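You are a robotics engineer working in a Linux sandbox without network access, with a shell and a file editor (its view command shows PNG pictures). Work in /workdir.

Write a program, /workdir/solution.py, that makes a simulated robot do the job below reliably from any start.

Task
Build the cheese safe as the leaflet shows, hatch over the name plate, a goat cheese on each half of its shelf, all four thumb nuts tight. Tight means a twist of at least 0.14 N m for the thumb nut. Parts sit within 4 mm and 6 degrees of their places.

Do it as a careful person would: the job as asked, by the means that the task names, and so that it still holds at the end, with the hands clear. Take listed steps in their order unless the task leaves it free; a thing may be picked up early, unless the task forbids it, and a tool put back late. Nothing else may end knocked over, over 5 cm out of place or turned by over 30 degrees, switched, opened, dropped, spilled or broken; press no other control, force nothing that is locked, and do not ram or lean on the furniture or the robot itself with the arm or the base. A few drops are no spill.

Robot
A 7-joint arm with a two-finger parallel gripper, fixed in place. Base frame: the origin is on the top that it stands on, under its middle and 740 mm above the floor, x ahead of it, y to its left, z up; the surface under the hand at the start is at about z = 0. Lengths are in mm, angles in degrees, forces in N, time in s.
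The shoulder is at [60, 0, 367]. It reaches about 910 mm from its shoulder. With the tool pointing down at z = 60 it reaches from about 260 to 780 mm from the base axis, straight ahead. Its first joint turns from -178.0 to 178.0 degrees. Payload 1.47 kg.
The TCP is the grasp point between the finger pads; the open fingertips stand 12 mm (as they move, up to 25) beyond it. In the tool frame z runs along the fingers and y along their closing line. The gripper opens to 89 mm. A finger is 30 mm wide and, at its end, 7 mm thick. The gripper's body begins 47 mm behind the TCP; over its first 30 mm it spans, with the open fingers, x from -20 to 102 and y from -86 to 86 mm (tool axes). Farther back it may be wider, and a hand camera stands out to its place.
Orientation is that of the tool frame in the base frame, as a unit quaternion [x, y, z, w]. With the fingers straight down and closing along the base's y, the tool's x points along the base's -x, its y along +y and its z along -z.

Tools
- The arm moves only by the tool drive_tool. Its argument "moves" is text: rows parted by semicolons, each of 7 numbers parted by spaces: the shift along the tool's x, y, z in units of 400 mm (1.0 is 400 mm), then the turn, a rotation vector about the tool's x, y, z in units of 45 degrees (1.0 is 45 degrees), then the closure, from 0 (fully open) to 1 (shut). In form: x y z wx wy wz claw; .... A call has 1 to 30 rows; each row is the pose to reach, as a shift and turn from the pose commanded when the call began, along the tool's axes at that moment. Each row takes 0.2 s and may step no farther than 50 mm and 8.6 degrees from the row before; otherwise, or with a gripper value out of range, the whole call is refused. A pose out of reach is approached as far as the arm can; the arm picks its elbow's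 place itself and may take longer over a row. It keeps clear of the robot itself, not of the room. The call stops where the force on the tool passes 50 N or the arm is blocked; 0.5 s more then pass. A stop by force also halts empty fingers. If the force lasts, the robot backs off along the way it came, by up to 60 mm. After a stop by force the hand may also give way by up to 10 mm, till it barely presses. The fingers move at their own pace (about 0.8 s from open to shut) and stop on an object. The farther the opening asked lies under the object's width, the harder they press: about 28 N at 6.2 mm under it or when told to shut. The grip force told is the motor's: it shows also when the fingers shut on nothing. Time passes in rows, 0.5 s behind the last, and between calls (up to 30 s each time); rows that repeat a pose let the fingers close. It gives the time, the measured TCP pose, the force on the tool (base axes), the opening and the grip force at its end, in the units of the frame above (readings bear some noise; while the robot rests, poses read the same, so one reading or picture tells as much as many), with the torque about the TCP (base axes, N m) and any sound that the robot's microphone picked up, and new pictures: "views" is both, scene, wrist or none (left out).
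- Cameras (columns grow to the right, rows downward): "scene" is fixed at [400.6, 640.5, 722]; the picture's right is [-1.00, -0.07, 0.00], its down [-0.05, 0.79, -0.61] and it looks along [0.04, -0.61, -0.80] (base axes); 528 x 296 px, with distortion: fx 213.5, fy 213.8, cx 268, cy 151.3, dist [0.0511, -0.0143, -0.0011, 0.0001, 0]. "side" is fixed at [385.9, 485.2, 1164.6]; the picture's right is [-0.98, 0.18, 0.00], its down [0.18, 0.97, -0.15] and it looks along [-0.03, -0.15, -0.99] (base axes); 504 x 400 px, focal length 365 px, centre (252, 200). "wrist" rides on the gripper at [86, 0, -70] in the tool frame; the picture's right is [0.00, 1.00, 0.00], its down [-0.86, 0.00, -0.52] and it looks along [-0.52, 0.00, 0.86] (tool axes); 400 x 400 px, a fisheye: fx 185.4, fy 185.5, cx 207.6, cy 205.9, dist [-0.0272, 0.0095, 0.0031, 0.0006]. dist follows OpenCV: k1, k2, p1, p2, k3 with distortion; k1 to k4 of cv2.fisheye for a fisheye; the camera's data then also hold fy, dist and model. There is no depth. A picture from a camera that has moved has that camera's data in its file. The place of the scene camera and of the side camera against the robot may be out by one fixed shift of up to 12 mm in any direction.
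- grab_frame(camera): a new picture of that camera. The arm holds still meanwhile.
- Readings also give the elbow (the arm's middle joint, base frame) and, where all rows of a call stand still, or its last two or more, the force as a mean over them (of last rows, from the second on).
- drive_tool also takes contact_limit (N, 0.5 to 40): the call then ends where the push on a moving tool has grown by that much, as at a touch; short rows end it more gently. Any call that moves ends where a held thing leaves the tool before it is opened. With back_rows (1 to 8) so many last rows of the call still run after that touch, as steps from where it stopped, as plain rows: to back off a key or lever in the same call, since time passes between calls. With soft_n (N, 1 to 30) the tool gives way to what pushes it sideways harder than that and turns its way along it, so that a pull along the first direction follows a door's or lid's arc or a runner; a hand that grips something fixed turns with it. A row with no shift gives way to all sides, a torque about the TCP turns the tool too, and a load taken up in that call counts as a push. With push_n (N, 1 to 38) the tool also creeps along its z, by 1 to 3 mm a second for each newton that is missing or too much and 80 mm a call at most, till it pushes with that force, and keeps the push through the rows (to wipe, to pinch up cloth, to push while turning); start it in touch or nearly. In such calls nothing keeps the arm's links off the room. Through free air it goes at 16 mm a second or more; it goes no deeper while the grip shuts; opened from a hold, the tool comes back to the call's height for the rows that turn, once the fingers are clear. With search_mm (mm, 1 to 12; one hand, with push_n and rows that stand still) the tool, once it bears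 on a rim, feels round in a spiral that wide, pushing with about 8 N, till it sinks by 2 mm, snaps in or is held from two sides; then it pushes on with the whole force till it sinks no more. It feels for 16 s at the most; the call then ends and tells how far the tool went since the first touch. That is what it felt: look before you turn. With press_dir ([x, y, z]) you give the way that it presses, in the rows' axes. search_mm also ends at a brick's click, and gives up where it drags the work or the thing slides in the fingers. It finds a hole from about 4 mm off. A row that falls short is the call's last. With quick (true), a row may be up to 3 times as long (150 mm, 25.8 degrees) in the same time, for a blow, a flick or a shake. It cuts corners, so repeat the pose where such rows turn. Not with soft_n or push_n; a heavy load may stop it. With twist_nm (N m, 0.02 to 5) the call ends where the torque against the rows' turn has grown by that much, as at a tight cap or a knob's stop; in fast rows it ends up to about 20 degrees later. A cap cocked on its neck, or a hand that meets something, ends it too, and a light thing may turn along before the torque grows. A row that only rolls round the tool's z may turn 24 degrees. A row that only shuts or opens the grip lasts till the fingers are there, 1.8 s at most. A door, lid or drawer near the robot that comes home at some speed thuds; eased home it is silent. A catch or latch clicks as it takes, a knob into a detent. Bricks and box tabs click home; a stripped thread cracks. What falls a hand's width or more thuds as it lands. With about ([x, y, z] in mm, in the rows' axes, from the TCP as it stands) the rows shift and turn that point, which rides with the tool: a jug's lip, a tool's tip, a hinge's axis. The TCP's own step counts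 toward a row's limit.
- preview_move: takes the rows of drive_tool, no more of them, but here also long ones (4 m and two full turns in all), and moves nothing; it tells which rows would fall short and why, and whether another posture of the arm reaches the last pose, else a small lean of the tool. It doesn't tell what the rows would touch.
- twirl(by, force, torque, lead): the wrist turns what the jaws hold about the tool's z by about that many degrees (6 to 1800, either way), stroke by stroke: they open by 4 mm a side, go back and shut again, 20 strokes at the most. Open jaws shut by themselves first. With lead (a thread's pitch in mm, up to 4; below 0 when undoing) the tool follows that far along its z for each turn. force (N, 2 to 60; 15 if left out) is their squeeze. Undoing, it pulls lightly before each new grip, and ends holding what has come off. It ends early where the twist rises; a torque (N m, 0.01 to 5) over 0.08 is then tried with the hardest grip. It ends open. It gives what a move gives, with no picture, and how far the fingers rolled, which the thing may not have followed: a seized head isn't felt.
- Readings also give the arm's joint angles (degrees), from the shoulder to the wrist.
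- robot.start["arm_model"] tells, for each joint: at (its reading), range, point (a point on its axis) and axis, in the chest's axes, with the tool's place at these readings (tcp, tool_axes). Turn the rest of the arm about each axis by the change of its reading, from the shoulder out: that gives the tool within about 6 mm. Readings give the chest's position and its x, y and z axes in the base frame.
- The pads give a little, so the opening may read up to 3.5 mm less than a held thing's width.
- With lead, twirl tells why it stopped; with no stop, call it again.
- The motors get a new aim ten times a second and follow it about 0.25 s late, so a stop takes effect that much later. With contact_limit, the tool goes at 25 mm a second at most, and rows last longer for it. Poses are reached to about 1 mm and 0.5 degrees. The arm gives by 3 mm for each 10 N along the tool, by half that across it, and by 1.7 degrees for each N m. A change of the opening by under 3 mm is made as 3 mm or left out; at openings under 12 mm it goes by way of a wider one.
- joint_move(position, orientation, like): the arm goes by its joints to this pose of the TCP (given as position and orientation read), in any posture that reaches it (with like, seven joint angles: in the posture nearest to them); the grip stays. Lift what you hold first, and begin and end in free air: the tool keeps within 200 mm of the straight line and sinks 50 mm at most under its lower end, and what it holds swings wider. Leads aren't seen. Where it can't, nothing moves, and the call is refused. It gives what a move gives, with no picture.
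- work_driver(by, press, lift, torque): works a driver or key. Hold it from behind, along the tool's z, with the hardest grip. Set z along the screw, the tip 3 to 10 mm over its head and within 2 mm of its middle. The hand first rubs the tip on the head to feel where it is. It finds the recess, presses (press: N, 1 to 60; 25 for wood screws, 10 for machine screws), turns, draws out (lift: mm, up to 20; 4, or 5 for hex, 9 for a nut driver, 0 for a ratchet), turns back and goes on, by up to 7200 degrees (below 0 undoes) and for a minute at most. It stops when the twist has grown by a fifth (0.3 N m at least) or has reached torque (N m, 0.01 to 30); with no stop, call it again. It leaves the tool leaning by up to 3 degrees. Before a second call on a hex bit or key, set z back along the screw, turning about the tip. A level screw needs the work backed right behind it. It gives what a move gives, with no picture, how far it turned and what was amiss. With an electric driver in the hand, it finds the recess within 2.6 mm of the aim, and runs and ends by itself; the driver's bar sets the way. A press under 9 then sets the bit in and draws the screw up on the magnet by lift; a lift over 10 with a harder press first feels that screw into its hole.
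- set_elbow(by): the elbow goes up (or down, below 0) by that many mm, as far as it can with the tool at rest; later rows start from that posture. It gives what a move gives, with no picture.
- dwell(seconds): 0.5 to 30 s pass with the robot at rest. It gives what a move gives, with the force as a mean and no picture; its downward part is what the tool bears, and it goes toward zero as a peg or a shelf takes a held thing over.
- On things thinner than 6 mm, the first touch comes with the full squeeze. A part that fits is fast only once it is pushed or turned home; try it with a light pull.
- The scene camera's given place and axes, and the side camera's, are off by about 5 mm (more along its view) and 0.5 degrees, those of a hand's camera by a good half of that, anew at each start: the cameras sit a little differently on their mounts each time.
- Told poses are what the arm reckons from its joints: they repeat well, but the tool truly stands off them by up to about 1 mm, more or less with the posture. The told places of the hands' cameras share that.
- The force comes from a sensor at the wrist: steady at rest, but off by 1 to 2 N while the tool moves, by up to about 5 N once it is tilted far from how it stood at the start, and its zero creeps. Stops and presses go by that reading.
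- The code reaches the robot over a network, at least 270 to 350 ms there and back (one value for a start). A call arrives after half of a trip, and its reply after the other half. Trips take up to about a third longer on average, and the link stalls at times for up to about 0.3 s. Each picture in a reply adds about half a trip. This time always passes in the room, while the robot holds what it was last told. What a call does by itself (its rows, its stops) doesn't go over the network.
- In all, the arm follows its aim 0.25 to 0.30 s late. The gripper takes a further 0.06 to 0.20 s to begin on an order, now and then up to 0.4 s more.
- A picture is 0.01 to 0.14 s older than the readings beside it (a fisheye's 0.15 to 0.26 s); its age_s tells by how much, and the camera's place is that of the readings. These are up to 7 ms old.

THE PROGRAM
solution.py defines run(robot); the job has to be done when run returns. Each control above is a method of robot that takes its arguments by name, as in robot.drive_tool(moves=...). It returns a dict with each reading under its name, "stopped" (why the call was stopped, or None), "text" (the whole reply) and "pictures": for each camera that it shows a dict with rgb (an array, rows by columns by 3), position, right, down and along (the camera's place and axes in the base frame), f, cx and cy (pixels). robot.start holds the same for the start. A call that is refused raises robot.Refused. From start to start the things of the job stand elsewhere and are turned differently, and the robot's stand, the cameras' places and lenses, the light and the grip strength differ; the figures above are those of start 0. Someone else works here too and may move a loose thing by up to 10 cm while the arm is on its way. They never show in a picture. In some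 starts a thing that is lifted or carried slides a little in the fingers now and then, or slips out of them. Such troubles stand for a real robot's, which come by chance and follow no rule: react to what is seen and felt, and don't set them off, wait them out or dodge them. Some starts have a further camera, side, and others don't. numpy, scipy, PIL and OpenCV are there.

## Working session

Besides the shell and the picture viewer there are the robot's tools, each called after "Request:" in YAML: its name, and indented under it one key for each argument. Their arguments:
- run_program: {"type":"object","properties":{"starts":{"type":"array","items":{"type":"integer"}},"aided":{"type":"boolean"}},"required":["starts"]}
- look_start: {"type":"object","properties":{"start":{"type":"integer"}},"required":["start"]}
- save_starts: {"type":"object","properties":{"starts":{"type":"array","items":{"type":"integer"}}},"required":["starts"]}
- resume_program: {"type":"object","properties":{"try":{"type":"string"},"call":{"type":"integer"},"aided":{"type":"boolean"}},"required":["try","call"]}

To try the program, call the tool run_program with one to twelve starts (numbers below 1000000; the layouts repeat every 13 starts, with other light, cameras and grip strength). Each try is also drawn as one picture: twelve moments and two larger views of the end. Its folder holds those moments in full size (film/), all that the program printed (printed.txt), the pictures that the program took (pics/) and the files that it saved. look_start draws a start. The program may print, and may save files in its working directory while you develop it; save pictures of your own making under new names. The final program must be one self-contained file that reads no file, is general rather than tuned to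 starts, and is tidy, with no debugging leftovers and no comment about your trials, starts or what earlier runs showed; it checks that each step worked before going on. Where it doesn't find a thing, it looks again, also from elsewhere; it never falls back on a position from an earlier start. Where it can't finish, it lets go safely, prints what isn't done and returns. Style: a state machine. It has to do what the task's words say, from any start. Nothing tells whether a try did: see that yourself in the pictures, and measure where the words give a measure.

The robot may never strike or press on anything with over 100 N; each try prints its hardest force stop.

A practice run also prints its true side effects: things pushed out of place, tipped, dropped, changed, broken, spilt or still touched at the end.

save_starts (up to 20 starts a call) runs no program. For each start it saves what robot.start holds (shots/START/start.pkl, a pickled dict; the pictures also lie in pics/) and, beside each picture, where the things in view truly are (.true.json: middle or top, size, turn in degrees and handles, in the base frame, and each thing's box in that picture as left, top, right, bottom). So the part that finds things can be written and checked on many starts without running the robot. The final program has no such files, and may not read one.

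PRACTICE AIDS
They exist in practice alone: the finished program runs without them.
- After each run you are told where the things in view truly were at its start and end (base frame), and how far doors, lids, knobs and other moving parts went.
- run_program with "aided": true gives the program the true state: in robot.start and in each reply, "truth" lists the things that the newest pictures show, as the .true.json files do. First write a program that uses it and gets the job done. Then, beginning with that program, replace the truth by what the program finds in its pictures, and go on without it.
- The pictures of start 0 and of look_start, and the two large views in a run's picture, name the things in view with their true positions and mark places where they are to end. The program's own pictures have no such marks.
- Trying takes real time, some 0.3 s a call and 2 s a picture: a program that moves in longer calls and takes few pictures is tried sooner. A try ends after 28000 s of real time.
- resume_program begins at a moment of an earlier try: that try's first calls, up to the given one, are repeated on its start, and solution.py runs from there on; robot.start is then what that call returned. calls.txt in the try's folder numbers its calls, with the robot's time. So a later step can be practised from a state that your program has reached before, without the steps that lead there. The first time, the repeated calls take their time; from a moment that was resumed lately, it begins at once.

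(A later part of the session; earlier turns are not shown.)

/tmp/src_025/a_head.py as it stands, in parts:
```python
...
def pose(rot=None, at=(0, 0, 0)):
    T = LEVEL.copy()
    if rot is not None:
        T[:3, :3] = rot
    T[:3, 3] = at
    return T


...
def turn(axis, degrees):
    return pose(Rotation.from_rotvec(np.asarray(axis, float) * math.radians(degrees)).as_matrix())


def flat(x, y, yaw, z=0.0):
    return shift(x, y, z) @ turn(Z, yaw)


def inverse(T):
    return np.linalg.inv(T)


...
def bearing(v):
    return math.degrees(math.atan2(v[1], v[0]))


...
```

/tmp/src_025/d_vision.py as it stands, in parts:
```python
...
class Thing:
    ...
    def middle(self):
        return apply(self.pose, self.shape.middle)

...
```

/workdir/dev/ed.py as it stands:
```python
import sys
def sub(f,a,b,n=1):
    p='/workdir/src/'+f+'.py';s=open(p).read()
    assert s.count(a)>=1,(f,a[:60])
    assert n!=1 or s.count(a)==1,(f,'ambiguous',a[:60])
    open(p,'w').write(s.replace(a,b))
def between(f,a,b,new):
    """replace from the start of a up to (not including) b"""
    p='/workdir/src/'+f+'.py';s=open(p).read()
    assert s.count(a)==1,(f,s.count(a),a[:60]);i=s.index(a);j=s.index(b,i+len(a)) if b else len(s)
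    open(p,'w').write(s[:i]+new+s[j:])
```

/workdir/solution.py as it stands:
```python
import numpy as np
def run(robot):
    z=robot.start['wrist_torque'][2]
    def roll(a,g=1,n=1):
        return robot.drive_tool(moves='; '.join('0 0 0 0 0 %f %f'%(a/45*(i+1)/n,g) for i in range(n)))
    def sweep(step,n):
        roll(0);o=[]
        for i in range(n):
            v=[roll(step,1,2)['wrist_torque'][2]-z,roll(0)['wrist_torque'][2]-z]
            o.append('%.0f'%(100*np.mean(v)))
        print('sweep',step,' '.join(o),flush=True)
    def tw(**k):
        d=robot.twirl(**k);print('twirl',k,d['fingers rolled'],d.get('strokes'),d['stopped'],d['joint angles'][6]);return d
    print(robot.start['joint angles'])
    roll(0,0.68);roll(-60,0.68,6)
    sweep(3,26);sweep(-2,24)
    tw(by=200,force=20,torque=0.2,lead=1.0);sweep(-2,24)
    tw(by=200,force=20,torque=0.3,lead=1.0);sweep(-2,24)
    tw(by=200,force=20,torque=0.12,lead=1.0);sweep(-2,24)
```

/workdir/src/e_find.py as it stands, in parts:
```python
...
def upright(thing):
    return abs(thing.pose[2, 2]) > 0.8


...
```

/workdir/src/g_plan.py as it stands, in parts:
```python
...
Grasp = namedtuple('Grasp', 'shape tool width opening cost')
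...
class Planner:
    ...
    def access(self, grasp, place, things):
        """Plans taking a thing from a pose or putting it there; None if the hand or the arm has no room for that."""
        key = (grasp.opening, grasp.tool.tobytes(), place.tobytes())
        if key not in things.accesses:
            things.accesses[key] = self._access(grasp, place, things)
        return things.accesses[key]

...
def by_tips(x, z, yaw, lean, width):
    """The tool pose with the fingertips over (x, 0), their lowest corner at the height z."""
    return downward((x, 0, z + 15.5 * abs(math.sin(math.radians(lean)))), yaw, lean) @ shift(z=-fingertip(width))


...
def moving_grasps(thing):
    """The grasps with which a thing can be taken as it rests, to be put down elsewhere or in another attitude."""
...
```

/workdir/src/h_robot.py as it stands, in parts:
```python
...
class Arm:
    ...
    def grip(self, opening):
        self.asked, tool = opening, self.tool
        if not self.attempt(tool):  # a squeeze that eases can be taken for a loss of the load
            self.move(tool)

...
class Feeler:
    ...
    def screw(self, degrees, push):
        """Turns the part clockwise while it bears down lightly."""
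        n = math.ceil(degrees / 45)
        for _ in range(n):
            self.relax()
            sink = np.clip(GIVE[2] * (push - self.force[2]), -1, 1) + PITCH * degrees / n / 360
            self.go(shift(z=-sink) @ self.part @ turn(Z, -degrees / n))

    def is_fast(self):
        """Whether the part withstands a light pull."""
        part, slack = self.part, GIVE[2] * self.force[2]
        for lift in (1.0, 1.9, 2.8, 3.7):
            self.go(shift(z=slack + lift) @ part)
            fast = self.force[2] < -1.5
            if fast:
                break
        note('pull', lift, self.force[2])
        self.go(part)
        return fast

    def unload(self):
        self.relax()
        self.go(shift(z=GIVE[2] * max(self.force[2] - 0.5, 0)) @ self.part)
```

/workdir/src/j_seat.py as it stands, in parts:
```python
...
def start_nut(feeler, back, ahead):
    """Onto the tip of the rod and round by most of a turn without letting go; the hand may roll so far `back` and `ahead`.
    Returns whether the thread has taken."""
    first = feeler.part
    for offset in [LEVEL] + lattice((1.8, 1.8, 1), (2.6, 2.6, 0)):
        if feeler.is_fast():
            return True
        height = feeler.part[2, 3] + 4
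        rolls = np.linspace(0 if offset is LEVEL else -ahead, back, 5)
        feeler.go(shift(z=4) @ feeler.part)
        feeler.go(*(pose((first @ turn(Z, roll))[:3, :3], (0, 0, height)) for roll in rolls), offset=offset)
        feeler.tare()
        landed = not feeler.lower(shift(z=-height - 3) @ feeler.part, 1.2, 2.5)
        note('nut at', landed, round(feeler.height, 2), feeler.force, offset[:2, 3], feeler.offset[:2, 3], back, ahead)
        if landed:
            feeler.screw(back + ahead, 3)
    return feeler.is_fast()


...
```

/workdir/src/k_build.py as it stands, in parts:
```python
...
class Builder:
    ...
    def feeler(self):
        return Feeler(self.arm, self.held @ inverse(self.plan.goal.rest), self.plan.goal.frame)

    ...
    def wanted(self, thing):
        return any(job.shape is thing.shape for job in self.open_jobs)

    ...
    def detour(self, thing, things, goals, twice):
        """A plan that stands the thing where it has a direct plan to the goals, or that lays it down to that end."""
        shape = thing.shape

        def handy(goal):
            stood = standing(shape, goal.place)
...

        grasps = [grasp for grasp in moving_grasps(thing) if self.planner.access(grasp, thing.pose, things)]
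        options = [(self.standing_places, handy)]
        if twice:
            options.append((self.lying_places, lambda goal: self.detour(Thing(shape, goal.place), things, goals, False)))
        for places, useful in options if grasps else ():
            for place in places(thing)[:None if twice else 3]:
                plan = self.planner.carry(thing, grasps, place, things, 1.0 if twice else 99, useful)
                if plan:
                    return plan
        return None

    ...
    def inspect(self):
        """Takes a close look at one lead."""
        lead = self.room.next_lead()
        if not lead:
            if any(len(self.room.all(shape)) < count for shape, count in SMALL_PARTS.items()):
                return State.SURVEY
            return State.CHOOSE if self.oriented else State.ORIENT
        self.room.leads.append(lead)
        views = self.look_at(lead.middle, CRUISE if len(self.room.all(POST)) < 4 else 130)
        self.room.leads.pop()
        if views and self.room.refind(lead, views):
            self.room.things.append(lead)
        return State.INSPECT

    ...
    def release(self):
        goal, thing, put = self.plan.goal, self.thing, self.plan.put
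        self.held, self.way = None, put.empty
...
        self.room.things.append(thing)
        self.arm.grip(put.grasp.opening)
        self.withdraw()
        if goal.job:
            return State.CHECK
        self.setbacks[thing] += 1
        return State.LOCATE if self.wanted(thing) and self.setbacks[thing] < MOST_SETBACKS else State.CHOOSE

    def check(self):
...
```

```bash
cd /workdir; cat > /tmp/e5.py <<'E'
exec(open('/workdir/dev/ed.py').read())
open('/workdir/src/g_plan.py','a').write('')
s=open('/workdir/src/g_plan.py').read().rstrip('\n')
s+='''


def cornered_grasps(thing):
    """Further grasps of a lying nut, for where there is little room: the jaws turn it square as they shut."""
    if thing.shape is not NUT or upright(thing):
        return []
    frame = inverse(thing.pose) @ flat(*thing.middle[:2], bearing(thing.pose[:3, 2]), max(thing.middle[2], NUT_RADIUS))
    return [Grasp(NUT, frame @ by_tips(0, -6.8, yaw + askew, lean, across), across, across + 14, abs(askew) / 10)
            for yaw, across in ((0, 19), (90, NUT_HEIGHT), (180, 19), (270, NUT_HEIGHT))
            for askew in (0, 7, -7, 14, -14) for lean in range(-40, 41, 5)]


'''
open('/workdir/src/g_plan.py','w').write(s)
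sub('k_build',"""        grasps = [grasp for grasp in moving_grasps(thing) if self.planner.access(grasp, thing.pose, things)]
""","""        def usable(kind):
            return [grasp for grasp in kind(thing) if self.planner.access(grasp, thing.pose, things)]

        grasps = usable(moving_grasps) or usable(cornered_grasps)
""")
sub('k_build',"""        return State.LOCATE if self.wanted(thing) and self.setbacks[thing] < MOST_SETBACKS else State.CHOOSE
""","""        return State.CHOOSE
""")
sub('h_robot',"    def is_fast(self):",'''    def regrip(self, degrees):
        """Opens the jaws a little, rolls them back round the part and shuts them again."""
        self.unload()
        self.arm.grip(self.arm.opening + 5)
        self.go(*(self.part @ turn(Z, degrees * share) for share in (0.25, 0.5, 0.75, 1)))
        self.arm.grip(0)

    def is_fast(self):''')
sub('j_seat',"""        if landed:
            feeler.screw(back + ahead, 3)
""","""        for stroke in range(math.ceil(280 / max(back + ahead, 40)) if landed else 0):
            if stroke:
                feeler.regrip(back + ahead)
            feeler.screw(back + ahead, 3)
""")
sub('j_seat',"""Onto the tip of the rod and round by most of a turn without letting go; the hand may roll so far `back` and `ahead`.""","""Onto the tip of the rod and round by most of a turn, in as few strokes as the hand's room to roll `back` and `ahead` allows.""")
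E
python /tmp/e5.py; pkill -f dry.py; export OMP_NUM_THREADS=1; (python dev/dry.py 5 6 7 > /tmp/dryA.txt 2>&1 &); V=1 timeout 550 python dev/dry.py 1 | cut -c1-400
```

```text
plan post None cost 13.6 (-34.6 0 22.5 127.28 -0 127.28) (60 460 145) 9.5
plan nut None cost 6.8 (-21.44 -9.81 16.45 -91.33 45.46 -58.18) (150 -330 9) 6.3
plan post front right post cost 1.6 (0 0 135 0 180 0) (399 -29 20) 9.2
plan post back right post cost 1.7 (0 0 135 0 180 0) (307 54 20) 9.6
plan post None cost 3.8 (0 -17.67 55.64 -83.74 -83.74 -58.63) (40 440 0) 33.0
plan post front left post cost 2.7 (0 0 135 127.28 -127.28 -0) (278 -162 20) 9.2
plan post None cost 3.4 (-17.67 -0 105.64 147.45 -0 103.24) (-20 440 0) 60.0
plan post back left post cost 9.1 (0 0 135 -0 -150 -0) (187 -79 20) 9.3
plan short screen lower right screen cost 2.9 (14 0 76 180 0 0) (353 13 25) 6.0
plan short screen lower left screen cost 6.8 (21 0 76 179.01 0 18.82) (232 -121 25) 5.8
plan long screen lower back screen cost 5.9 (28 0 76 176.07 0 37.42) (247 -12 25) 8.3
plan shelf shelf cost 1.9 (0 0 38 127.28 -127.28 -0) (293 -54 91) 32.4
plan cheese right cheese cost 3.8 (0 0 32.21 173.87 -46.59 -0) (323 -21 99) 12.6
plan cheese left cheese cost 4.2 (3.82 2.2 29.97 170 45.55 -17.87) (263 -87 99) 8.8
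plan short screen upper right screen cost 0.7 (0 0 71 180 0 0) (353 13 99) 17.6
plan short screen upper left screen cost 1.8 (0 0 71 176.07 -0 -37.42) (232 -121 99) 13.9
plan long screen None cost 1.5 (74.6 0 62 166.3 -0 -68.88) (80 460 0) 24.5
plan long screen upper back screen cost 1.9 (0 0 71 177.78 -0 -28.16) (247 -12 99) 18.0
plan roof roof cost 1.5 (0 0 40 0 180 0) (293 -54 165) 36.9
plan nut None cost 4.3 (-21.56 0 4.61 0 70 0) (514 -160 9) 3.7
plan nut None cost 6.8 (-22.19 0 30.07 159.66 -0 83.11) (480 -160 0) 3.9
plan nut front right nut cost 0.9 (0 0 32 180 0 0) (399 -29 175) 8.7
plan nut None cost 4.3 (-21.56 -0 4.61 0 70 0) (514 -160 9) 3.7
plan nut None cost 6.8 (-22.19 0 30.07 159.66 -0 83.11) (480 -160 0) 3.9
plan nut back right nut cost 1.4 (0 0 32 180 0 0) (307 54 175) 8.7
plan nut None cost 4.1 (-17.73 0 16 0 90 0) (490 -170 9) 3.8
plan nut None cost 4.1 (-19.97 -0 36.1 -0 145 0) (480 -160 0) 8.0
plan nut front left nut cost 2.0 (0 0 32 90 155.88 0) (278 -162 175) 8.7
plan nut None cost 4.3 (-17.29 -9.98 36.1 -37.72 140.78 11.89) (120 -380 0) 8.0
plan nut back left nut cost 5.5 (0 0 32 46.59 173.87 0) (186 -79 175) 8.7
plan hatch hatch cost 1.4 (0 0 184 179.75 -0 -9.42) (339 -96 25) 8.2
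1 cpu 258 >post13.6 >nut6.8 post1.6 post1.7 >post3.8 post2.7 >post3.4 post9.1 shor2.9 shor6.8 long5.9 shel1.9 chee3.8 chee4.2 shor0.7 shor1.8 >long1.5 long1.9 roof1.5 >nut4.3 >nut6.8 nut0.9 cent295 roll335 >nut4.3 >nut6.8 nut1.4 cent295 roll330 >nut4.1 >nut4.1 nut2.0 cent295 roll330 >nut4.3 nut5.5 cent295 roll30 hatc1.4 LEFT []
```

```bash
cd /workdir; cat /tmp/dryA.txt | tail -30; ls; ls src dev; wc -l src/*.py; cat dev/build.sh; cat dev/hook.py
```

```text
5 cpu 97 post3.7 post3.8 post2.9 >post4.2 post1.1 shor2.4 shor4.6 long3.4 shel1.8 chee2.5 chee2.2 shor0.6 shor1.3 >long1.7 long0.2 roof0.0 >nut4.4 >nut4.2 nut0.9 cent250 roll330 >nut4.3 nut0.9 cent280 roll335 >nut5.1 nut0.9 cent290 roll330 >nut3.9 nut2.3 cent280 roll330 hatc1.3 LEFT []
6 cpu 86 post1.1 post1.6 >post4.8 post1.1 >post1.6 post1.5 shor2.0 shor2.3 long2.9 shel2.7 chee2.1 chee1.7 shor0.2 shor0.2 >long1.7 long0.2 roof0.2 >nut5.1 nut0.6 cent310 roll330 >nut6.0 nut1.1 cent280 roll330 >nut3.7 nut1.1 cent290 roll330 >nut8.6 nut1.2 cent280 roll335 hatc1.3 LEFT []
dev
pics
runs
shots
solution.py
src
start0
v
dev:
arm0.py
arm1.py
bench.py
build.sh
cal004.pkl
cal004b.pkl
common.py
crop.py
det0.pkl
det1.pkl
det2.pkl
dimfit.py
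dims.py
dims2.py
dims3.py
dims4.py
dry.py
e1.py
e2.py
e3.py
e4.py
e5.py
e6.py
e7.py
e8.py
ed.py
hand.pkl
hand.py
hook.py
kin0.py
leaf.py
lg.py
lib0.py
m.py
mk.sh
mkworld.py
mont.py
mounts0.pkl
ortho.py
pic.py
replay.py
shapes0.py
smoke.py
sv
t1.py
t10.py
t11.py
t12.py
t13.py
t14.py
t15.py
t16.py
t17.py
t18.py
t19.py
t2.py
t20.py
t21.py
t22.py
t23.py
t24.py
t25.py
t26.py
t27.py
t28.py
t29.py
t3.py
t30.py
t31.py
t32.py
t33.py
t34.py
t35.py
t36.py
t37.py
t38.py
t39.py
t4.py
t40.py
t41.py
t42.py
t43.py
t44.py
t45.py
t46.py
t47.py
t48.py
t49.py
t5.py
t50.py
t51.py
t52.py
t53.py
t54.py
t55.py
t56.py
t57.py
t58.py
t59.py
t6.py
t60.py
t61.py
t62.py
t63.py
t64.py
t65.py
t66.py
t67.py
t68.py
t69.py
t7.py
t70.py
t71.py
t72.py
t73.py
t74.py
t75.py
t76.py
t77.py
t78.py
t79.py
t8.py
t80.py
t81.py
t82.py
t83.py
t9.py
tm.py
tr.py
viz.py
w
world.py

src:
a_head.py
b_shape.py
c_parts.py
d_vision.py
e_find.py
f_arm.py
g_plan.py
h_robot.py
i_room.py
j_seat.py
k_build.py
   109 src/a_head.py
   143 src/b_shape.py
   161 src/c_parts.py
   346 src/d_vision.py
   194 src/e_find.py
   136 src/f_arm.py
   312 src/g_plan.py
   217 src/h_robot.py
   172 src/i_room.py
   107 src/j_seat.py
   605 src/k_build.py
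  2502 total
#!/bin/bash
# development build: sources + hook + optional extra python text
cd /workdir; cat src/*.py dev/hook.py > solution.py; echo "$1" >> solution.py; python -c "import ast;ast.parse(open('solution.py').read())"


# ================= development hook (not part of the final program)
import pickle, os, time, sys, json
np.set_printoptions(precision=2, suppress=True, linewidth=200)
SHAPES = {k: v for k, v in list(globals().items()) if isinstance(v, Shape)}
DEV = dict(calls=0, clock=0, folder=os.getcwd(), t0=time.process_time(), log=[], pics={}, truth={})
def vp(T):
    v = untwist(T); return np.r_[v[:3], np.degrees(v[3:])].round(2)
def fmt(a):
    if isinstance(a, (list, tuple, np.ndarray)): return '(' + ' '.join(fmt(x) for x in a) + ')'
    return '%g' % round(float(a), 2) if isinstance(a, (float, np.floating)) else str(a)
def note(*a): print('  [%d]' % DEV['calls'], *map(fmt, a))
class Proxy:
    def __init__(s, robot): s.r, s.start, s.Refused = robot, robot.start, robot.Refused
    def __getattr__(s, name):
        def call(**kw):
            DEV['calls'] += 1
            try: d = getattr(s.r, name)(**kw)
            except s.r.Refused as e:
                DEV['log'].append((DEV['calls'], name, kw, str(e))); raise
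            DEV['clock'] = d.get('clock', DEV['clock'])
            for c in d.get('pictures', {}).values(): c['call'] = DEV['calls']
            DEV['log'].append((DEV['calls'], name, kw, {k: v for k, v in d.items() if k != 'pictures'}))
            t = d.get('text', '')
            for line in t.split('\n'):
                if 'sound' in line.lower(): note('!!', line[:100])
            if d.get('stopped'): note('stopped', name, d['stopped'][:110])
            return d
        return call
_view_init = View.__init__
def _init(self, picture, opening, mount):
    _view_init(self, picture, opening, mount); self.source = picture.get('source') or (RUN_TAG, picture.get('call'))
    DEV['pics'][self.source[1]] = opening
View.__init__ = _init
@functools.cache
def picture_index(tag):
    import glob
    folder = os.path.dirname(glob.glob('/workdir/runs/*/tag_' + tag)[0])
    calls = [c for c, name, kw, d in pickle.load(open(folder + '/log.pkl', 'rb'))[0] if name == 'grab_frame']
    files = sorted(glob.glob(folder + '/pics/*_wrist.png'), key=lambda f: int(os.path.basename(f).split('_')[0]))
    return dict(zip(calls, files[-len(calls):]))
def find_picture(source):
    f = picture_index(source[0])[source[1]]
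    c = json.load(open(f[:-3] + 'json')); c['rgb'] = cv2.imread(f)[:, :, ::-1]; c['source'] = source; return c
class Saver(pickle.Pickler):
    def persistent_id(s, o):
        if isinstance(o, Shape): return next((('shape', k) for k, v in SHAPES.items() if v is o), None)
        if isinstance(o, View): return ('view', o.source, o.opening)
        if isinstance(o, Maps): return ('maps', [(v.source, v.opening) for v in o.views], o.origin + (o.size - 1) / 2 * o.step, o.size * o.step / 2 - 0.01, o.step)
        if isinstance(o, Proxy): return ('robot',)
        if isinstance(o, type) and o.__name__ in globals(): return ('class', o.__name__)
        if o is s.mount: return ('mount',)
class Loader(pickle.Unpickler):
    def persistent_load(s, i):
        def view(source, opening):
            if source not in s.cache: s.cache[source] = View(find_picture(source), opening, s.mount)
            return s.cache[source]
        if i[0] == 'shape': return SHAPES[i[1]]
        if i[0] == 'class': return globals()[i[1]]
        if i[0] == 'view': return view(*i[1:])
        if i[0] == 'maps': return Maps([view(*v) for v in i[1]], *i[2:])
        return s.robot if i[0] == 'robot' else s.mount
def save_state(b, state, path):
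    with open(path, 'wb') as f:
        pickle.dump((b.arm.mount, state.name, DEV['calls']), f); s = Saver(f); s.mount = b.arm.mount; s.dump(b)
def load_state(path, robot=None):
    with open(path, 'rb') as f:
        mount, state, DEV['calls'] = pickle.load(f); s = Loader(f); s.mount, s.robot, s.cache = mount, robot, {}
        return s.load(), State[state]
def checkpoint(b, state):
    if not RUN_TAG: return
    print('%s call %d t %.0f cpu %.0f' % (state.name, DEV['calls'], DEV['clock'], time.process_time() - DEV['t0']), flush=True)
    os.makedirs('st', exist_ok=True); save_state(b, state, 'st/%d_%s.pkl' % (DEV['calls'], state.name))
    if STOP(b, state): raise SystemExit
RUN_TAG, RESUME = None, {}
def STOP(b, state): return False
def run(robot):
    global RUN_TAG
    import glob, io, contextlib, traceback
    robot = Proxy(robot)
    out = open('trace.txt', 'w', buffering=1)
    RUN_TAG = 'x%d_%d' % (time.time_ns(), os.getpid())
    open('tag_' + RUN_TAG, 'w').close()
    with contextlib.redirect_stdout(out):
        try:
            if 'arm_model' in robot.start and not RESUME: Builder(robot).run()
            else:
                path = RESUME['path'] if 'path' in RESUME else min(RESUME['paths'], key=lambda p: np.linalg.norm(load_state(p)[0].arm.posture - robot.start['joint angles']))
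                b, state = load_state(path, robot); b.run(State[RESUME['state']] if 'state' in RESUME else state)
        except SystemExit: pass
        except Exception: traceback.print_exc(file=out)
    pickle.dump((DEV['log'], DEV['pics']), open('log.pkl', 'wb')); out.close()
    L = open('trace.txt').read().split('\n')
    import resource
    print('\n'.join([l[:110] for l in L[:-3] if l[:1].islower()][-4:] + [l[:110] for l in L[-3:]]), resource.getrusage(0).ru_maxrss // 1000, 'MB')
def skipping():
    _choose = Builder.choose
    def choose(s):
        st = _choose(s)
        if st is State.RETIRE and s.open_jobs:
            for j in s.open_jobs: j.part = True; print('skipped', j.name)
            return State.CHOOSE
        return st
    Builder.choose = choose
def only(*keep):
    global leaflet_steps
    _steps = leaflet_steps
    leaflet_steps = lambda: [s for i, s in enumerate(_steps()) if i in keep]
```

```bash
cd /workdir; cat src/k_build.py
```

```text
# ---------------------------------------------------------------- the job

class Job:
    """A part's place on the base, and the height at which the part first meets what is built."""

    def __init__(self, name, shape, seat, meets):
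        self.name, self.shape, self.seat, self.entry = name, shape, seat, meets - seat[2, 3]
        self.part = None


def leaflet_steps():
    shelf, top = DECK + SCREEN_HEIGHT, SOCKET_FLOOR + POST_HEIGHT
    upper = shelf + SHELF_PLATE
    corners = list(zip(('front left', 'front right', 'back right', 'back left'), CORNERS, range(0, 360, 90)))

    def screens(tier, z):
        return [Job(f'{tier} back screen', LONG_SCREEN, flat(0, ROD_Y, 0, z), top),
                Job(f'{tier} left screen', SHORT_SCREEN, flat(-ROD_X, 0, 90, z), top),
                Job(f'{tier} right screen', SHORT_SCREEN, flat(ROD_X, 0, -90, z), top)]

    return [[Job(f'{name} post', POST, flat(a * ROD_X, b * ROD_Y, yaw, SOCKET_FLOOR), ROD_TOP) for name, (a, b), yaw in corners],
            screens('lower', DECK),
            [Job('shelf', SHELF, shift(z=shelf), top)],
            [Job(f'{name} cheese', CHEESE, shift(x, 0, upper), upper) for name, x in (('left', -45), ('right', 45))],
            screens('upper', upper),
            [Job('roof', ROOF, shift(z=top), ROD_TOP)],
            [Job(f'{name} nut', NUT, shift(a * ROD_X, b * ROD_Y, ROOF_TOP), ROD_TOP) for name, (a, b), _ in corners],
            [Job('hatch', HATCH, shift(0, -ROD_Y, DECK), ROOF_TOP + NUT_HEIGHT)]]


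class Goal(namedtuple('Goal', 'job carrier seat rest entry drop', defaults=[0])):
    """Where a thing is to go: `seat` is an upright frame on the carrier or the table, `rest` the thing's pose in it.
    The thing is let go `drop` higher."""

    @property
    def frame(self):
        return self.carrier.pose @ self.seat if self.carrier else self.seat

    @property
    def place(self):
        return self.frame @ shift(z=self.drop) @ self.rest


State = enum.Enum('State', 'SURVEY INSPECT ORIENT CHOOSE LOCATE SIGHT GRASP CARRY GAUGE INSERT THREAD TIGHTEN RELEASE CHECK RECOVER PARK SEEK RETIRE DONE')
SURVEY_HEIGHT = 325.0
MOST_SURVEYS, MOST_SETBACKS, MOST_TROUBLES = 6, 9, 60
TWISTS = [0.2] * 6 + [0.17] * 2  # N m, the last ones for a weak grip; the task asks for 0.14


class Builder:
    """The state machine. Each state is a method that returns the next state or raises Trouble."""

    def __init__(self, robot):
        self.arm, self.room, self.steps = Arm(robot), Room(), leaflet_steps()
        self.planner = Planner(self.arm.kinematics)
        self.thing = self.plan = self.held = None  # the thing at hand, the plan for it, and its pose in the tool's frame
        self.way = None  # the way out into free air, while the hand is down among things
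        self.views, self.surveys, self.oriented, self.sighted = [], 0, False, False
        self.setbacks, self.troubles = Counter(), 0

    def run(self, state=State.SURVEY):
        while state is not State.DONE:
            checkpoint(self, state)
            try:
                state = getattr(self, state.name.lower())()
            except Trouble as trouble:
                print(f'{state.name.lower()}: {trouble}')
                self.troubles += 1
                state = State.RECOVER if self.troubles < MOST_TROUBLES else State.RETIRE

    # ---- moving and looking

    @property
    def load(self):
        """The grasp as it truly is, if something is held."""
        return None if self.held is None else self.plan.pick.grasp._replace(tool=inverse(self.held))

    def obstacles(self, without=None):
        return Obstacles([thing for thing in self.room.things + self.room.leads if thing is not without])

    def travel(self, posture):
        """Swings to the posture. Returns whether that could be done; if not, the posture is shunned from now on."""
        self.withdraw()
        for _ in range(3):
            path = self.planner.swing(self.arm.posture, posture, self.obstacles(), self.arm.opening, self.load)
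            if not path:
                break
            if self.arm.swing(path):
                return True
        note('shun', self.arm.posture, posture.round(), bool(path))
        self.arm.kinematics.shunned.append(posture)
        return False

    def enter(self, way):
        """Swings to the outer end of a way."""
        if not self.travel(way.posture):
            raise Trouble('the arm cannot swing to where it is wanted')

    def withdraw(self, **options):
        """Goes out into free air, from where the tool stands, alongside the planned way."""
        if self.way:
            points = np.array(self.way.tools)[:, :3, 3]
            nearest = np.linalg.norm(points - self.arm.tool[:3, 3], axis=1).argmin()
            tools = [shift(*point - points[nearest]) @ self.arm.tool for point in points[nearest + 1:]]
            if not self.arm.attempt(*tools, **options) and self.arm.stopped:
                raise Trouble(self.arm.stopped)
            self.way = None

    def look_at(self, target, least_height, count=2, views=()):
        """The given views and more of a point, each from another side and, if that can be, with nothing in between."""
        views, screens = list(views), [thing for thing in self.room.things if thing.distance(target) > 3]

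        def fresh(eye):
            return all(angle(eye - target, view.eye - target) > 24 for view in views)

        def clear(eye):
            return fresh(eye) and all(thing.distance(np.linspace(target, eye, 30)[4:]).min() > 8 for thing in screens)

        for _ in range(count):
            postures = (self.planner.viewpoint(target, self.obstacles(), self.arm.opening, self.arm.posture, least_height, suits, self.load)
                        for suits in (clear, fresh))
            posture = next((q for q in postures if q is not None), None)
            if posture is not None and self.travel(posture):
                views.append(self.arm.look())
        return views

    def measure_load(self, view):
        """Finds how the thing sits in the fingers, where it may have slid or swung. Returns it as it is in the view."""
        fits, pad = [], view.tool @ shift(z=14)
        for slide, swing in ((0, 0), (0, 4), (0, -4), (5, 0), (5, 6), (5, -6), (0, 10), (0, -10), (10, 0)):
            thing = Thing(self.thing.shape, pad @ shift(z=slide) @ turn(Y, swing) @ shift(z=-14) @ self.held)
            score = fit(thing, [view], self.room.things, (6, 4, 2.5, 1.5), ((1.5, 0.6, 2), (0.9, 3, 0.9)), pad)
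            fits.append((score - 0.004 * sum(apart(view.tool @ self.held, thing.pose)), thing))
        score, thing = max(fits, key=lambda pair: pair[0])
        note('in hand', round(score, 2), vp(inverse(pad) @ thing.pose @ self.plan.pick.grasp.tool @ shift(z=14)), self.arm.opening, [round(f[0], 2) for f in fits])
        self.held = inverse(view.tool) @ thing.pose
        return thing

    def measure_carrier(self, view, load, reaches):
        """Measures what the load is to go into. If the view does not show it well, looks at it from elsewhere, once."""
        carrier = self.plan.goal.carrier
        known = carrier.pose
        score = fit(carrier, [view], self.room.things + [load], reaches, MEASURED)
        note('carrier', round(score, 2), vp(inverse(known) @ carrier.pose))
        if score < SEEN[carrier.shape]:
            self.room.put(carrier, known)
            if not self.sighted and not self.room.refind(carrier, self.look_at(carrier.middle, CRUISE)):
                raise Trouble(f'the {carrier.shape.name} is not where it was')
            self.sighted = True

    def centre_nut(self):
        """Shuts the jaws on the nut crosswise once, so that the grip proper finds it on the tool's axis."""
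        arm, opening, things = self.arm, self.arm.asked, self.obstacles(self.thing)
        room, sign = max((self.planner.free_roll(arm.posture, things, opening, sign), sign) for sign in (1, -1))
        note('centre', room)
        if room >= 70:
            arm.roll(sign * min(room, 90))
            arm.grip(0)
            arm.grip(opening)
            arm.roll(-sign * min(room, 90))

    def feeler(self):
        return Feeler(self.arm, self.held @ inverse(self.plan.goal.rest), self.plan.goal.frame)

    def grip_gently(self):
        """Closes the jaws a little farther each time, until they just hold something soft. They cannot make small steps."""
        for opening in np.arange(50.4, 43.5, -0.7):
            self.arm.grip(opening + 4)
            self.arm.grip(opening)
            note('soft', opening, self.arm.opening, self.arm.squeeze)
            if self.arm.squeeze > 1.8:
                return

    def holds(self):
        grasp = self.plan.pick.grasp
        return self.arm.squeeze > 0.45 if grasp.shape is CHEESE else abs(self.arm.opening - grasp.width - 0.5) < 3

    def check_grip(self):
        if not self.holds():
            raise Trouble(f'the fingers do not hold the {self.thing.shape.name}')

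    # ---- planning

    @property
    def open_jobs(self):
        """What is left of the first step that is not finished."""
        return next((jobs for step in self.steps if (jobs := [job for job in step if not job.part])), [])

    def wanted(self, thing):
        return any(job.shape is thing.shape for job in self.open_jobs)

    def goals(self, thing, jobs):
        """The goals for a thing among the jobs whose places are still empty."""
        base, shape = self.room.one(BASE), thing.shape
        alike = [other for other in self.room.all(shape) if other is not thing]
        return [Goal(job, base, job.seat, mirror, job.entry) for job in jobs if job.shape is shape and not job.part
                and all(math.dist(other.middle, apply(base.pose @ job.seat, shape.middle)) > 20 for other in alike)
                for mirror in shape.mirrors if mirror[2, 2] > 0]

    def direct_plan(self, thing, things, goals, patience=0.5):
        return self.planner.carry(thing, fitting_grasps(thing.shape), goals, things, patience) if upright(thing) else None

    def detour(self, thing, things, goals, twice):
        """A plan that stands the thing where it has a direct plan to the goals, or that lays it down to that end."""
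        shape = thing.shape

        def handy(goal):
            stood = standing(shape, goal.place)
            return self.direct_plan(stood, things, goals, 99) and (self.wanted(thing) or not self.shut_in(thing, stood))

        def usable(kind):
            return [grasp for grasp in kind(thing) if self.planner.access(grasp, thing.pose, things)]

        grasps = usable(moving_grasps) or usable(cornered_grasps)
        options = [(self.standing_places, handy)]
        if twice:
            options.append((self.lying_places, lambda goal: self.detour(Thing(shape, goal.place), things, goals, False)))
        for places, useful in options if grasps else ():
            for place in places(thing)[:None if twice else 3]:
                plan = self.planner.carry(thing, grasps, place, things, 1.0 if twice else 99, useful)
                if plan:
                    return plan
        return None

    def loose_parts(self, shapes):
        built = [job.part for step in self.steps for job in step]
        return [thing for thing in self.room.things if thing.shape in shapes and thing not in built and self.setbacks[thing] < MOST_SETBACKS]

    def shut_in(self, thing, moved=None):
        """Whether a part, where it is or `moved`, could no longer be taken once the safe is built up to the step that wants it."""
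        base, coming, moved = self.room.one(BASE), [], moved or thing
        for step in self.steps:
            coming += [Thing(job.shape, base.pose @ job.seat) for job in step if not job.part]
            if step[0].shape is thing.shape:
                break
        things = Obstacles(self.room.besides(thing) + coming)
        return not any(self.planner.access(grasp, moved.pose, things) for grasp in moving_grasps(moved))

    def standing_places(self, thing):
        """Lists of goals, a list for each place, where a thing may be put down upright."""
        shape = thing.shape
        if shape is HATCH:
            rack = self.room.one(RACK)
            return [[Goal(None, rack, rack_seat(RACK_SLOTS[-1]), mirror, RACK_TOP - SLOT_FLOOR) for mirror in shape.mirrors]]
        rests = [turn(Z, yaw) @ mirror for yaw in range(0, 360, 30) for mirror in (shape.mirrors if shape is POST else [LEVEL])]
        return [[Goal(None, None, shift(*spot), rest, 0) for rest in rests if shape in SMALL_PARTS or self.room.has_room(thing, shift(*spot) @ rest)]
                for spot in self.room.bare_spots(max(shape.high[1], shape.high[0] / 2), thing)]

    def lying_places(self, thing):
        """Lists of goals where a post or a nut may be laid down."""
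        shape = thing.shape
        rests = [lying(shape, shape.high[0]) @ turn(Z, roll) for roll in range(0, 360, 90 if shape is POST else 30)]
        return [[Goal(None, None, flat(*spot[:2], yaw), rest, 0) for yaw in range(0, 360, 45) for rest in rests]
                for spot in (self.room.bare_spots(shape.radius, thing) if shape in (POST, NUT) else ())]

    def make_plan(self, thing, detours=True):
        """A plan that puts the thing in its place, or else one that brings it nearer to such a plan."""
        things, shape = self.obstacles(thing), thing.shape
        goals = self.goals(thing, self.open_jobs)
        if shape is NUT and thing.carrier:  # it stays on the rod that it is on
            goals, detours = [goal for goal in goals if apart(goal.place, thing.pose)[0] < 20], False
        plan = self.direct_plan(thing, things, goals)
        if plan or not detours:
            return plan
        goals = goals or self.goals(thing, itertools.chain(*self.steps))
        if any(self.planner.access(grasp, goal.place, things) for grasp in fitting_grasps(shape) for goal in goals):
            return self.detour(thing, things, goals, True)
        return None

    def reroute(self, goals):
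        """Plans anew to take the load, as it is held now, to the first of the goals that it can go to."""
        things = self.obstacles()
        for goal in goals:
            put = self.planner.access(self.load, goal.place, things)
            if put:
                self.plan = self.plan._replace(put=put, goal=goal)
                return True
        return False

    def keep_goal(self):
        """Plans anew for the same goal. Where that leaves the hand no room, a screen may be let go higher in its grooves."""
        goal, shape = self.plan.goal, self.thing.shape
        drops = (0, 8, 16, 24, 32) if goal.job and shape in RACKED else (0,)
        if not self.reroute(goal._replace(drop=drop) for drop in drops):
            raise Trouble(f'the {shape.name} cannot go to its place as it is held')
        note('drop', self.plan.goal.drop)

    # ---- states

    def survey(self):
        """Looks over the whole table from two arcs."""
        arm, self.thing, self.surveys = self.arm, None, self.surveys + 1
< truncated lines 293-302 >
..., None)
                if posture is not None and self.travel(posture):
                    views.append(arm.look())
            side = -side
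        if not self.room.things:
            calibrate(views)
        self.room.find_fixtures(views)
        if not all(self.room.one(shape) for shape in (BASE, ROOF, SHELF, RACK)):
            return State.SURVEY
        if not self.oriented:
            calibrate(views, [thing for thing in self.room.things if thing.shape in (BASE, ROOF, SHELF, TRAY)])
            note('mount', vp(arm.mount))
        self.room.find_leads(views)
        self.views = views
        return State.INSPECT

    def inspect(self):
        """Takes a close look at one lead."""
        lead = self.room.next_lead()
        if not lead:
            if any(len(self.room.all(shape)) < count for shape, count in SMALL_PARTS.items()):
                return State.SURVEY
            return State.CHOOSE if self.oriented else State.ORIENT
        self.room.leads.append(lead)
        views = self.look_at(lead.middle, CRUISE if len(self.room.all(POST)) < 4 else 130)
        self.room.leads.pop()
        if views and self.room.refind(lead, views):
            self.room.things.append(lead)
        return State.INSPECT

    def orient(self):
        """Finds the side of the base with the name plate."""
        base, views = self.room.one(BASE), self.views
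        for side in (1, -1, 0):
            score = name_plate_score(base, views, self.room.things)
            if abs(score) > 0.12:
                base.pose, self.oriented = base.pose @ turn(Z, 0 if score > 0 else 180), True
                return State.CHOOSE
            views = views + self.look_at(apply(base.pose, (0, 150 * side, 0)), CRUISE, 3 * abs(side))
        print('the front of the base cannot be told')
        return State.SURVEY

    def choose(self):
        """Picks the next part: one that the safe would shut in, else one that can go straight to its place, else any of the step."""
        if not self.open_jobs:
            return State.RETIRE
        parts = sorted(self.loose_parts([job.shape for job in self.open_jobs]),
                       key=lambda thing: (self.setbacks[thing] // 3, np.linalg.norm(thing.middle - self.arm.tool[:3, 3])))
        for things, detours in ((filter(self.shut_in, self.loose_parts([SHELF, ROOF, *SMALL_PARTS])), True), (parts, False), (parts, True)):
            for self.thing in things:
                if self.make_plan(self.thing, detours):
                    return State.LOCATE
        print('no part of this step can be taken')
        self.setbacks.clear()
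        self.arm.kinematics.shunned.clear()
        unplaced = [thing for thing in self.loose_parts([job.shape for job in self.open_jobs]) if not thing.carrier]
        self.room.things = [thing for thing in self.room.things if thing not in unplaced]
        return State.SURVEY

    def locate(self):
        """Measures the thing at hand from close by, and plans its move."""
        thing = self.thing
        self.views = self.look_at(thing.middle, 130)
        if not self.views or not self.room.refind(thing, self.views):
            return State.SEEK
        self.plan = self.make_plan(thing)
        if not self.plan:
            raise Trouble(f'the {thing.shape.name} cannot be taken as it lies')
        note('plan', thing.shape.name, self.plan.goal.job and self.plan.goal.job.name, 'cost %.1f' % self.plan.cost, vp(self.plan.pick.grasp.tool), self.plan.goal.place[:3, 3].round())
        self.sighted = False
        return State.SIGHT if thing.shape in (SHELF, ROOF) and self.plan.goal.job else State.GRASP

    def sight(self):
        """Measures the safe from where the hand will hold the shelf or the roof, which then hides it."""
        arm, goal, way = self.arm, self.plan.goal, self.plan.put.loaded
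        if not self.room.refind(goal.carrier, self.look_at(goal.carrier.middle, CRUISE)):
            raise Trouble('the base is not where it was')
        if apart(goal.place, self.plan.put.place)[0] > 8:
            return State.LOCATE
        arm.grip(self.plan.pick.grasp.opening)
        self.enter(way)
        self.way = way
        arm.descend(*way.tools[:1:-1])
        before = goal.carrier.pose
        score = fit(goal.carrier, [arm.look()], self.room.things, (3, 2, 1.5, 1.5), MEASURED)
        note('sight', round(score, 2), vp(inverse(before) @ goal.carrier.pose))
        self.sighted = True
        return State.GRASP

    def grasp(self):
        """Goes down to the thing, takes a last look at it, grips it and lifts it."""
        arm, thing, pick = self.arm, self.thing, self.plan.pick
        grasp = pick.grasp
        arm.grip(grasp.opening)
        self.enter(pick.empty)
        self.way = pick.empty
        arm.descend(*pick.empty.tools[:2:-1])
        view = arm.look()
        if thing.carrier:
            fit(thing, [view] + self.views, self.room.things, (3, 2, 1.5), SEATED, thing.pose)
        else:
            settle(thing, [view, view] + self.views, self.room.things, (3, 2, 1.5))
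        score = support(thing, [view], self.room.things, 1.5)
        note('last look', round(score, 2), np.round(apart(thing.pose, pick.place), 1))
        if score < 0.8 * SEEN[thing.shape] or apart(thing.pose, pick.place)[0] > 8:
            raise Trouble(f'the {thing.shape.name} is not where it was')
        tool = thing.pose @ grasp.tool
        arm.move(shift(*0.9 * (pick.empty.tools[3] - pick.empty.tools[0])[:3, 3]) @ tool)
        if not arm.attempt(tool, step=4, contact_limit=5):
            raise Trouble(f'the fingers met something at the {thing.shape.name}')
        if thing.shape is NUT and self.plan.goal.job and not thing.carrier:
            self.centre_nut()
        zero = arm.wrench
        if thing.shape is CHEESE:
            self.grip_gently()
        else:
            arm.grip(0)
        note('grip', arm.opening, arm.squeeze, (arm.wrench - zero).round(2))
        if thing.shape is NUT and abs(arm.opening - 16) < 1.5:
            thing.pose = thing.pose @ about(NUT.middle, turn(X, 180))
            raise Trouble('the nut has its neck where its head was taken to be')
        self.check_grip()
        self.held, self.way = inverse(grasp.tool), pick.loaded
        self.room.things.remove(thing)
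        arm.move(arm.tool @ twist(arm.deflection((arm.wrench - zero) * (1, 1, 0, 0, 0, 0))))
        if thing.shape is NUT and thing.carrier:
            return State.THREAD
        self.withdraw(step=12)
        self.check_grip()
        return State.CARRY

    def carry(self):
        """Brings the thing to a hover over its goal, measuring both as it comes near."""
        arm, goal, put, shape = self.arm, self.plan.goal, self.plan.put, self.thing.shape
        self.enter(put.loaded)
        hover = goal.entry - goal.drop + HOVER + UNSEEN_SLIDE.get(shape, 0)
        for reaches in ((6, 4, 3, 2), (3, 2, 1.5), (2, 1.5)):
            self.check_grip()
            view = arm.look()
            load = Thing(shape, view.tool @ self.held) if shape in UNSEEN_SLIDE else self.measure_load(view)
            if goal.carrier and shape is not ROOF:
                self.measure_carrier(view, load, reaches)
            tool = goal.place @ inverse(self.held)
            if np.any(np.greater(apart(tool, put.loaded.tools[0]), (8, 4))) or not np.array_equal(arm.tool, view.tool):
                self.withdraw()
                self.keep_goal()
                self.setbacks[self.thing] += 0.5
                return State.CARRY if self.setbacks[self.thing] < MOST_SETBACKS else State.PARK
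            target, self.way = shift(z=hover) @ tool, put.loaded
            off = apart(arm.tool, target)[0]
            rises = [(T - put.loaded.tools[0])[:3, 3] for T in put.loaded.tools[::-1]]
            arm.descend(*[shift(*rise) @ tool for rise in rises if hover + 5 < rise[2] < arm.tool[2, 3] - tool[2, 3] + 5], target)
            if off < 2.5:
                break
        if shape in RACKED and goal.carrier:
            return State.GAUGE
        return State.THREAD if shape is NUT and goal.job else State.INSERT

    def gauge(self):
        """Feels how a panel sits in the fingers: on the rack, on the roof, or on the posts beside their grooves."""
        goal, shape, held = self.plan.goal, self.thing.shape, self.held
        spot = (0, 10.5, goal.entry) if not goal.job else (0, 22, ROOF_TOP - DECK) if shape is HATCH else (10, 10.5, goal.entry)
        self.held = gauge_panel(self.feeler(), shape, inverse(goal.rest @ self.plan.pick.grasp.tool), *spot) @ goal.rest
        if not np.allclose(held, self.held):
            self.keep_goal()
        return State.CARRY if apart(held, self.held)[1] > 3.5 else State.INSERT

    def insert(self):
        goal, thing, feeler = self.plan.goal, self.thing, self.feeler()
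        seated = seat(feeler, thing.shape, goal)
        note('seat', seated, 'height %.1f' % feeler.height, vp(feeler.offset), feeler.force.round(1))
        if not seated:
            raise Trouble(f'the {thing.shape.name} does not go in')
        self.check_grip()
        feeler.unload()
        return State.RELEASE

    def thread(self):
        """Starts the nut on its rod."""
        arm, feeler = self.arm, self.feeler()
        if not start_nut(feeler, *(self.planner.free_roll(arm.posture, self.obstacles(), arm.opening, sign) for sign in (-1, 1))):
            raise Trouble('the thread does not take the nut')
        feeler.unload()
        return State.TIGHTEN

    def tighten(self):
        """Runs the nut down its rod, until the wrist has twice felt it take the twist."""
        arm, height, seated = self.arm, self.arm.tool[2, 3], (self.plan.goal.place @ inverse(self.held))[2, 3]
        felt = 0
        for torque in TWISTS:
            arm.twirl(by=180 if felt else 1800, force=20, torque=torque, lead=PITCH)
            note('twirl', arm.rolled, arm.posture, arm.wrench, height - arm.tool[2, 3])
            felt += 'torque' in (arm.stopped or '')
            if felt == 2:
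                break
            height = max(height - PITCH * arm.rolled / 360, seated - 2)
            arm.move(shift(z=height - arm.tool[2, 3]) @ arm.tool)
        if not felt:
            raise Trouble('the nut does not get tight')
        return State.RELEASE

    def release(self):
        goal, thing, put = self.plan.goal, self.thing, self.plan.put
        self.held, self.way = None, put.empty
        thing.pose, thing.carrier = standing(thing.shape, goal.frame @ goal.rest).pose, goal.carrier
        self.room.things.append(thing)
        self.arm.grip(put.grasp.opening)
        self.withdraw()
        if goal.job:
            return State.CHECK
        self.setbacks[thing] += 1
        return State.CHOOSE

    def check(self):
        """Looks whether the part has stayed in its place; if in doubt, from more sides."""
        thing, job, views = self.thing, self.plan.goal.job, [self.arm.look()]
        for more in (0, 2):
            views = self.look_at(thing.middle, CRUISE, more, views)
            if self.room.in_place(thing, views):
                job.part = thing
                return State.CHOOSE
        raise Trouble(f'the {job.name} is not in its place')

    def recover(self):
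        """Backs the hand out. What it still holds is tried again or put down, what it has lost is looked for."""
        arm, thing = self.arm, self.thing
        self.setbacks[thing] += 1
        self.sighted = self.sighted and thing.shape in (SHELF, ROOF)
        arm.attempt(arm.tool)
        if self.held is not None and self.holds():
            if self.way and not arm.attempt(shift(z=8) @ arm.tool, step=1, contact_limit=8) and thing.shape is NUT:
                return State.RELEASE
            self.withdraw(step=8)
            return State.CARRY if self.setbacks[thing] % 3 >= 1 else State.PARK
        lost = self.held is not None
        if lost:
            self.drop()
        if self.way:
            arm.grip(max(arm.opening, self.plan.pick.grasp.opening))
            self.withdraw(step=8)
        return State.SEEK if lost else State.CHOOSE if thing and self.oriented else State.INSPECT

    def drop(self):
        """Takes a lost load to be back where it came from, in its goal, or else on the table under the hand."""
        thing, plan, here = self.thing, self.plan, self.arm.tool @ self.held
        if np.linalg.norm((here - plan.pick.place)[:2, 3]) < 30:
            thing.pose = plan.pick.place
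        elif np.linalg.norm((here - plan.goal.place)[:2, 3]) < 30:
            thing.pose, thing.carrier = standing(thing.shape, plan.goal.frame @ plan.goal.rest).pose, plan.goal.carrier
        else:
            thing.pose, thing.carrier = shift(*(here - plan.pick.place)[:2, 3]) @ plan.pick.place, None
        self.room.things.append(thing)
        self.held = None

    def park(self):
        """Plans to put the load down, so that it can be taken anew."""
        thing = self.thing
        places = self.standing_places(thing) + self.lying_places(thing)
        if thing.shape in (ROOF, SHELF):
            places.append([Goal(None, None, levelled(self.plan.pick.place), LEVEL, 0)])
        if self.setbacks[thing] < 2 * MOST_SETBACKS and self.reroute(itertools.chain(*places)):
            return State.CARRY
        return State.RETIRE

    def seek(self):
        """Looks from higher up for a thing that is not where it was; failing that, over the whole table."""
        thing = self.thing
        self.setbacks[thing] += 0.5
        views = self.look_at(thing.middle, CRUISE, 3)
        if views and self.room.refind(thing, views):
            return State.CHOOSE
        if views and thing.carrier:
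            thing.carrier = None
            if self.room.refind(thing, views):
                return State.CHOOSE
        print(f'the {thing.shape.name} is lost from sight')
        self.room.things.remove(thing)
        return State.SURVEY

    def retire(self):
        """Lets go, takes the hand away and says how things stand."""
        arm = self.arm
        try:
            if self.held is not None:
                arm.attempt(shift(z=-lowest(arm.tool, arm.opening, self.load)) @ arm.tool, step=4, contact_limit=3)
                arm.grip(self.plan.pick.grasp.opening)
                self.held, self.way = None, None
                arm.move(arm.tool @ shift(z=-BACK_OFF))
            self.withdraw()
            arm.attempt(shift(z=max(0, CRUISE + 60 - lowest(arm.tool, arm.opening))) @ arm.tool)
        except Trouble as trouble:
            print(f'retire: {trouble}')
        undone = [job.name for step in self.steps for job in step if not job.part]
        print('not done: ' + ', '.join(undone) if undone else 'the cheese safe is built')
        return State.DONE


def standing(shape, T):
    """The thing at that pose, with a post's z axis taken upward."""
    return Thing(shape, T @ POST.mirrors[1] if shape is POST and T[2, 2] < -0.5 else T)


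def run(robot):
    Builder(robot).run()
```

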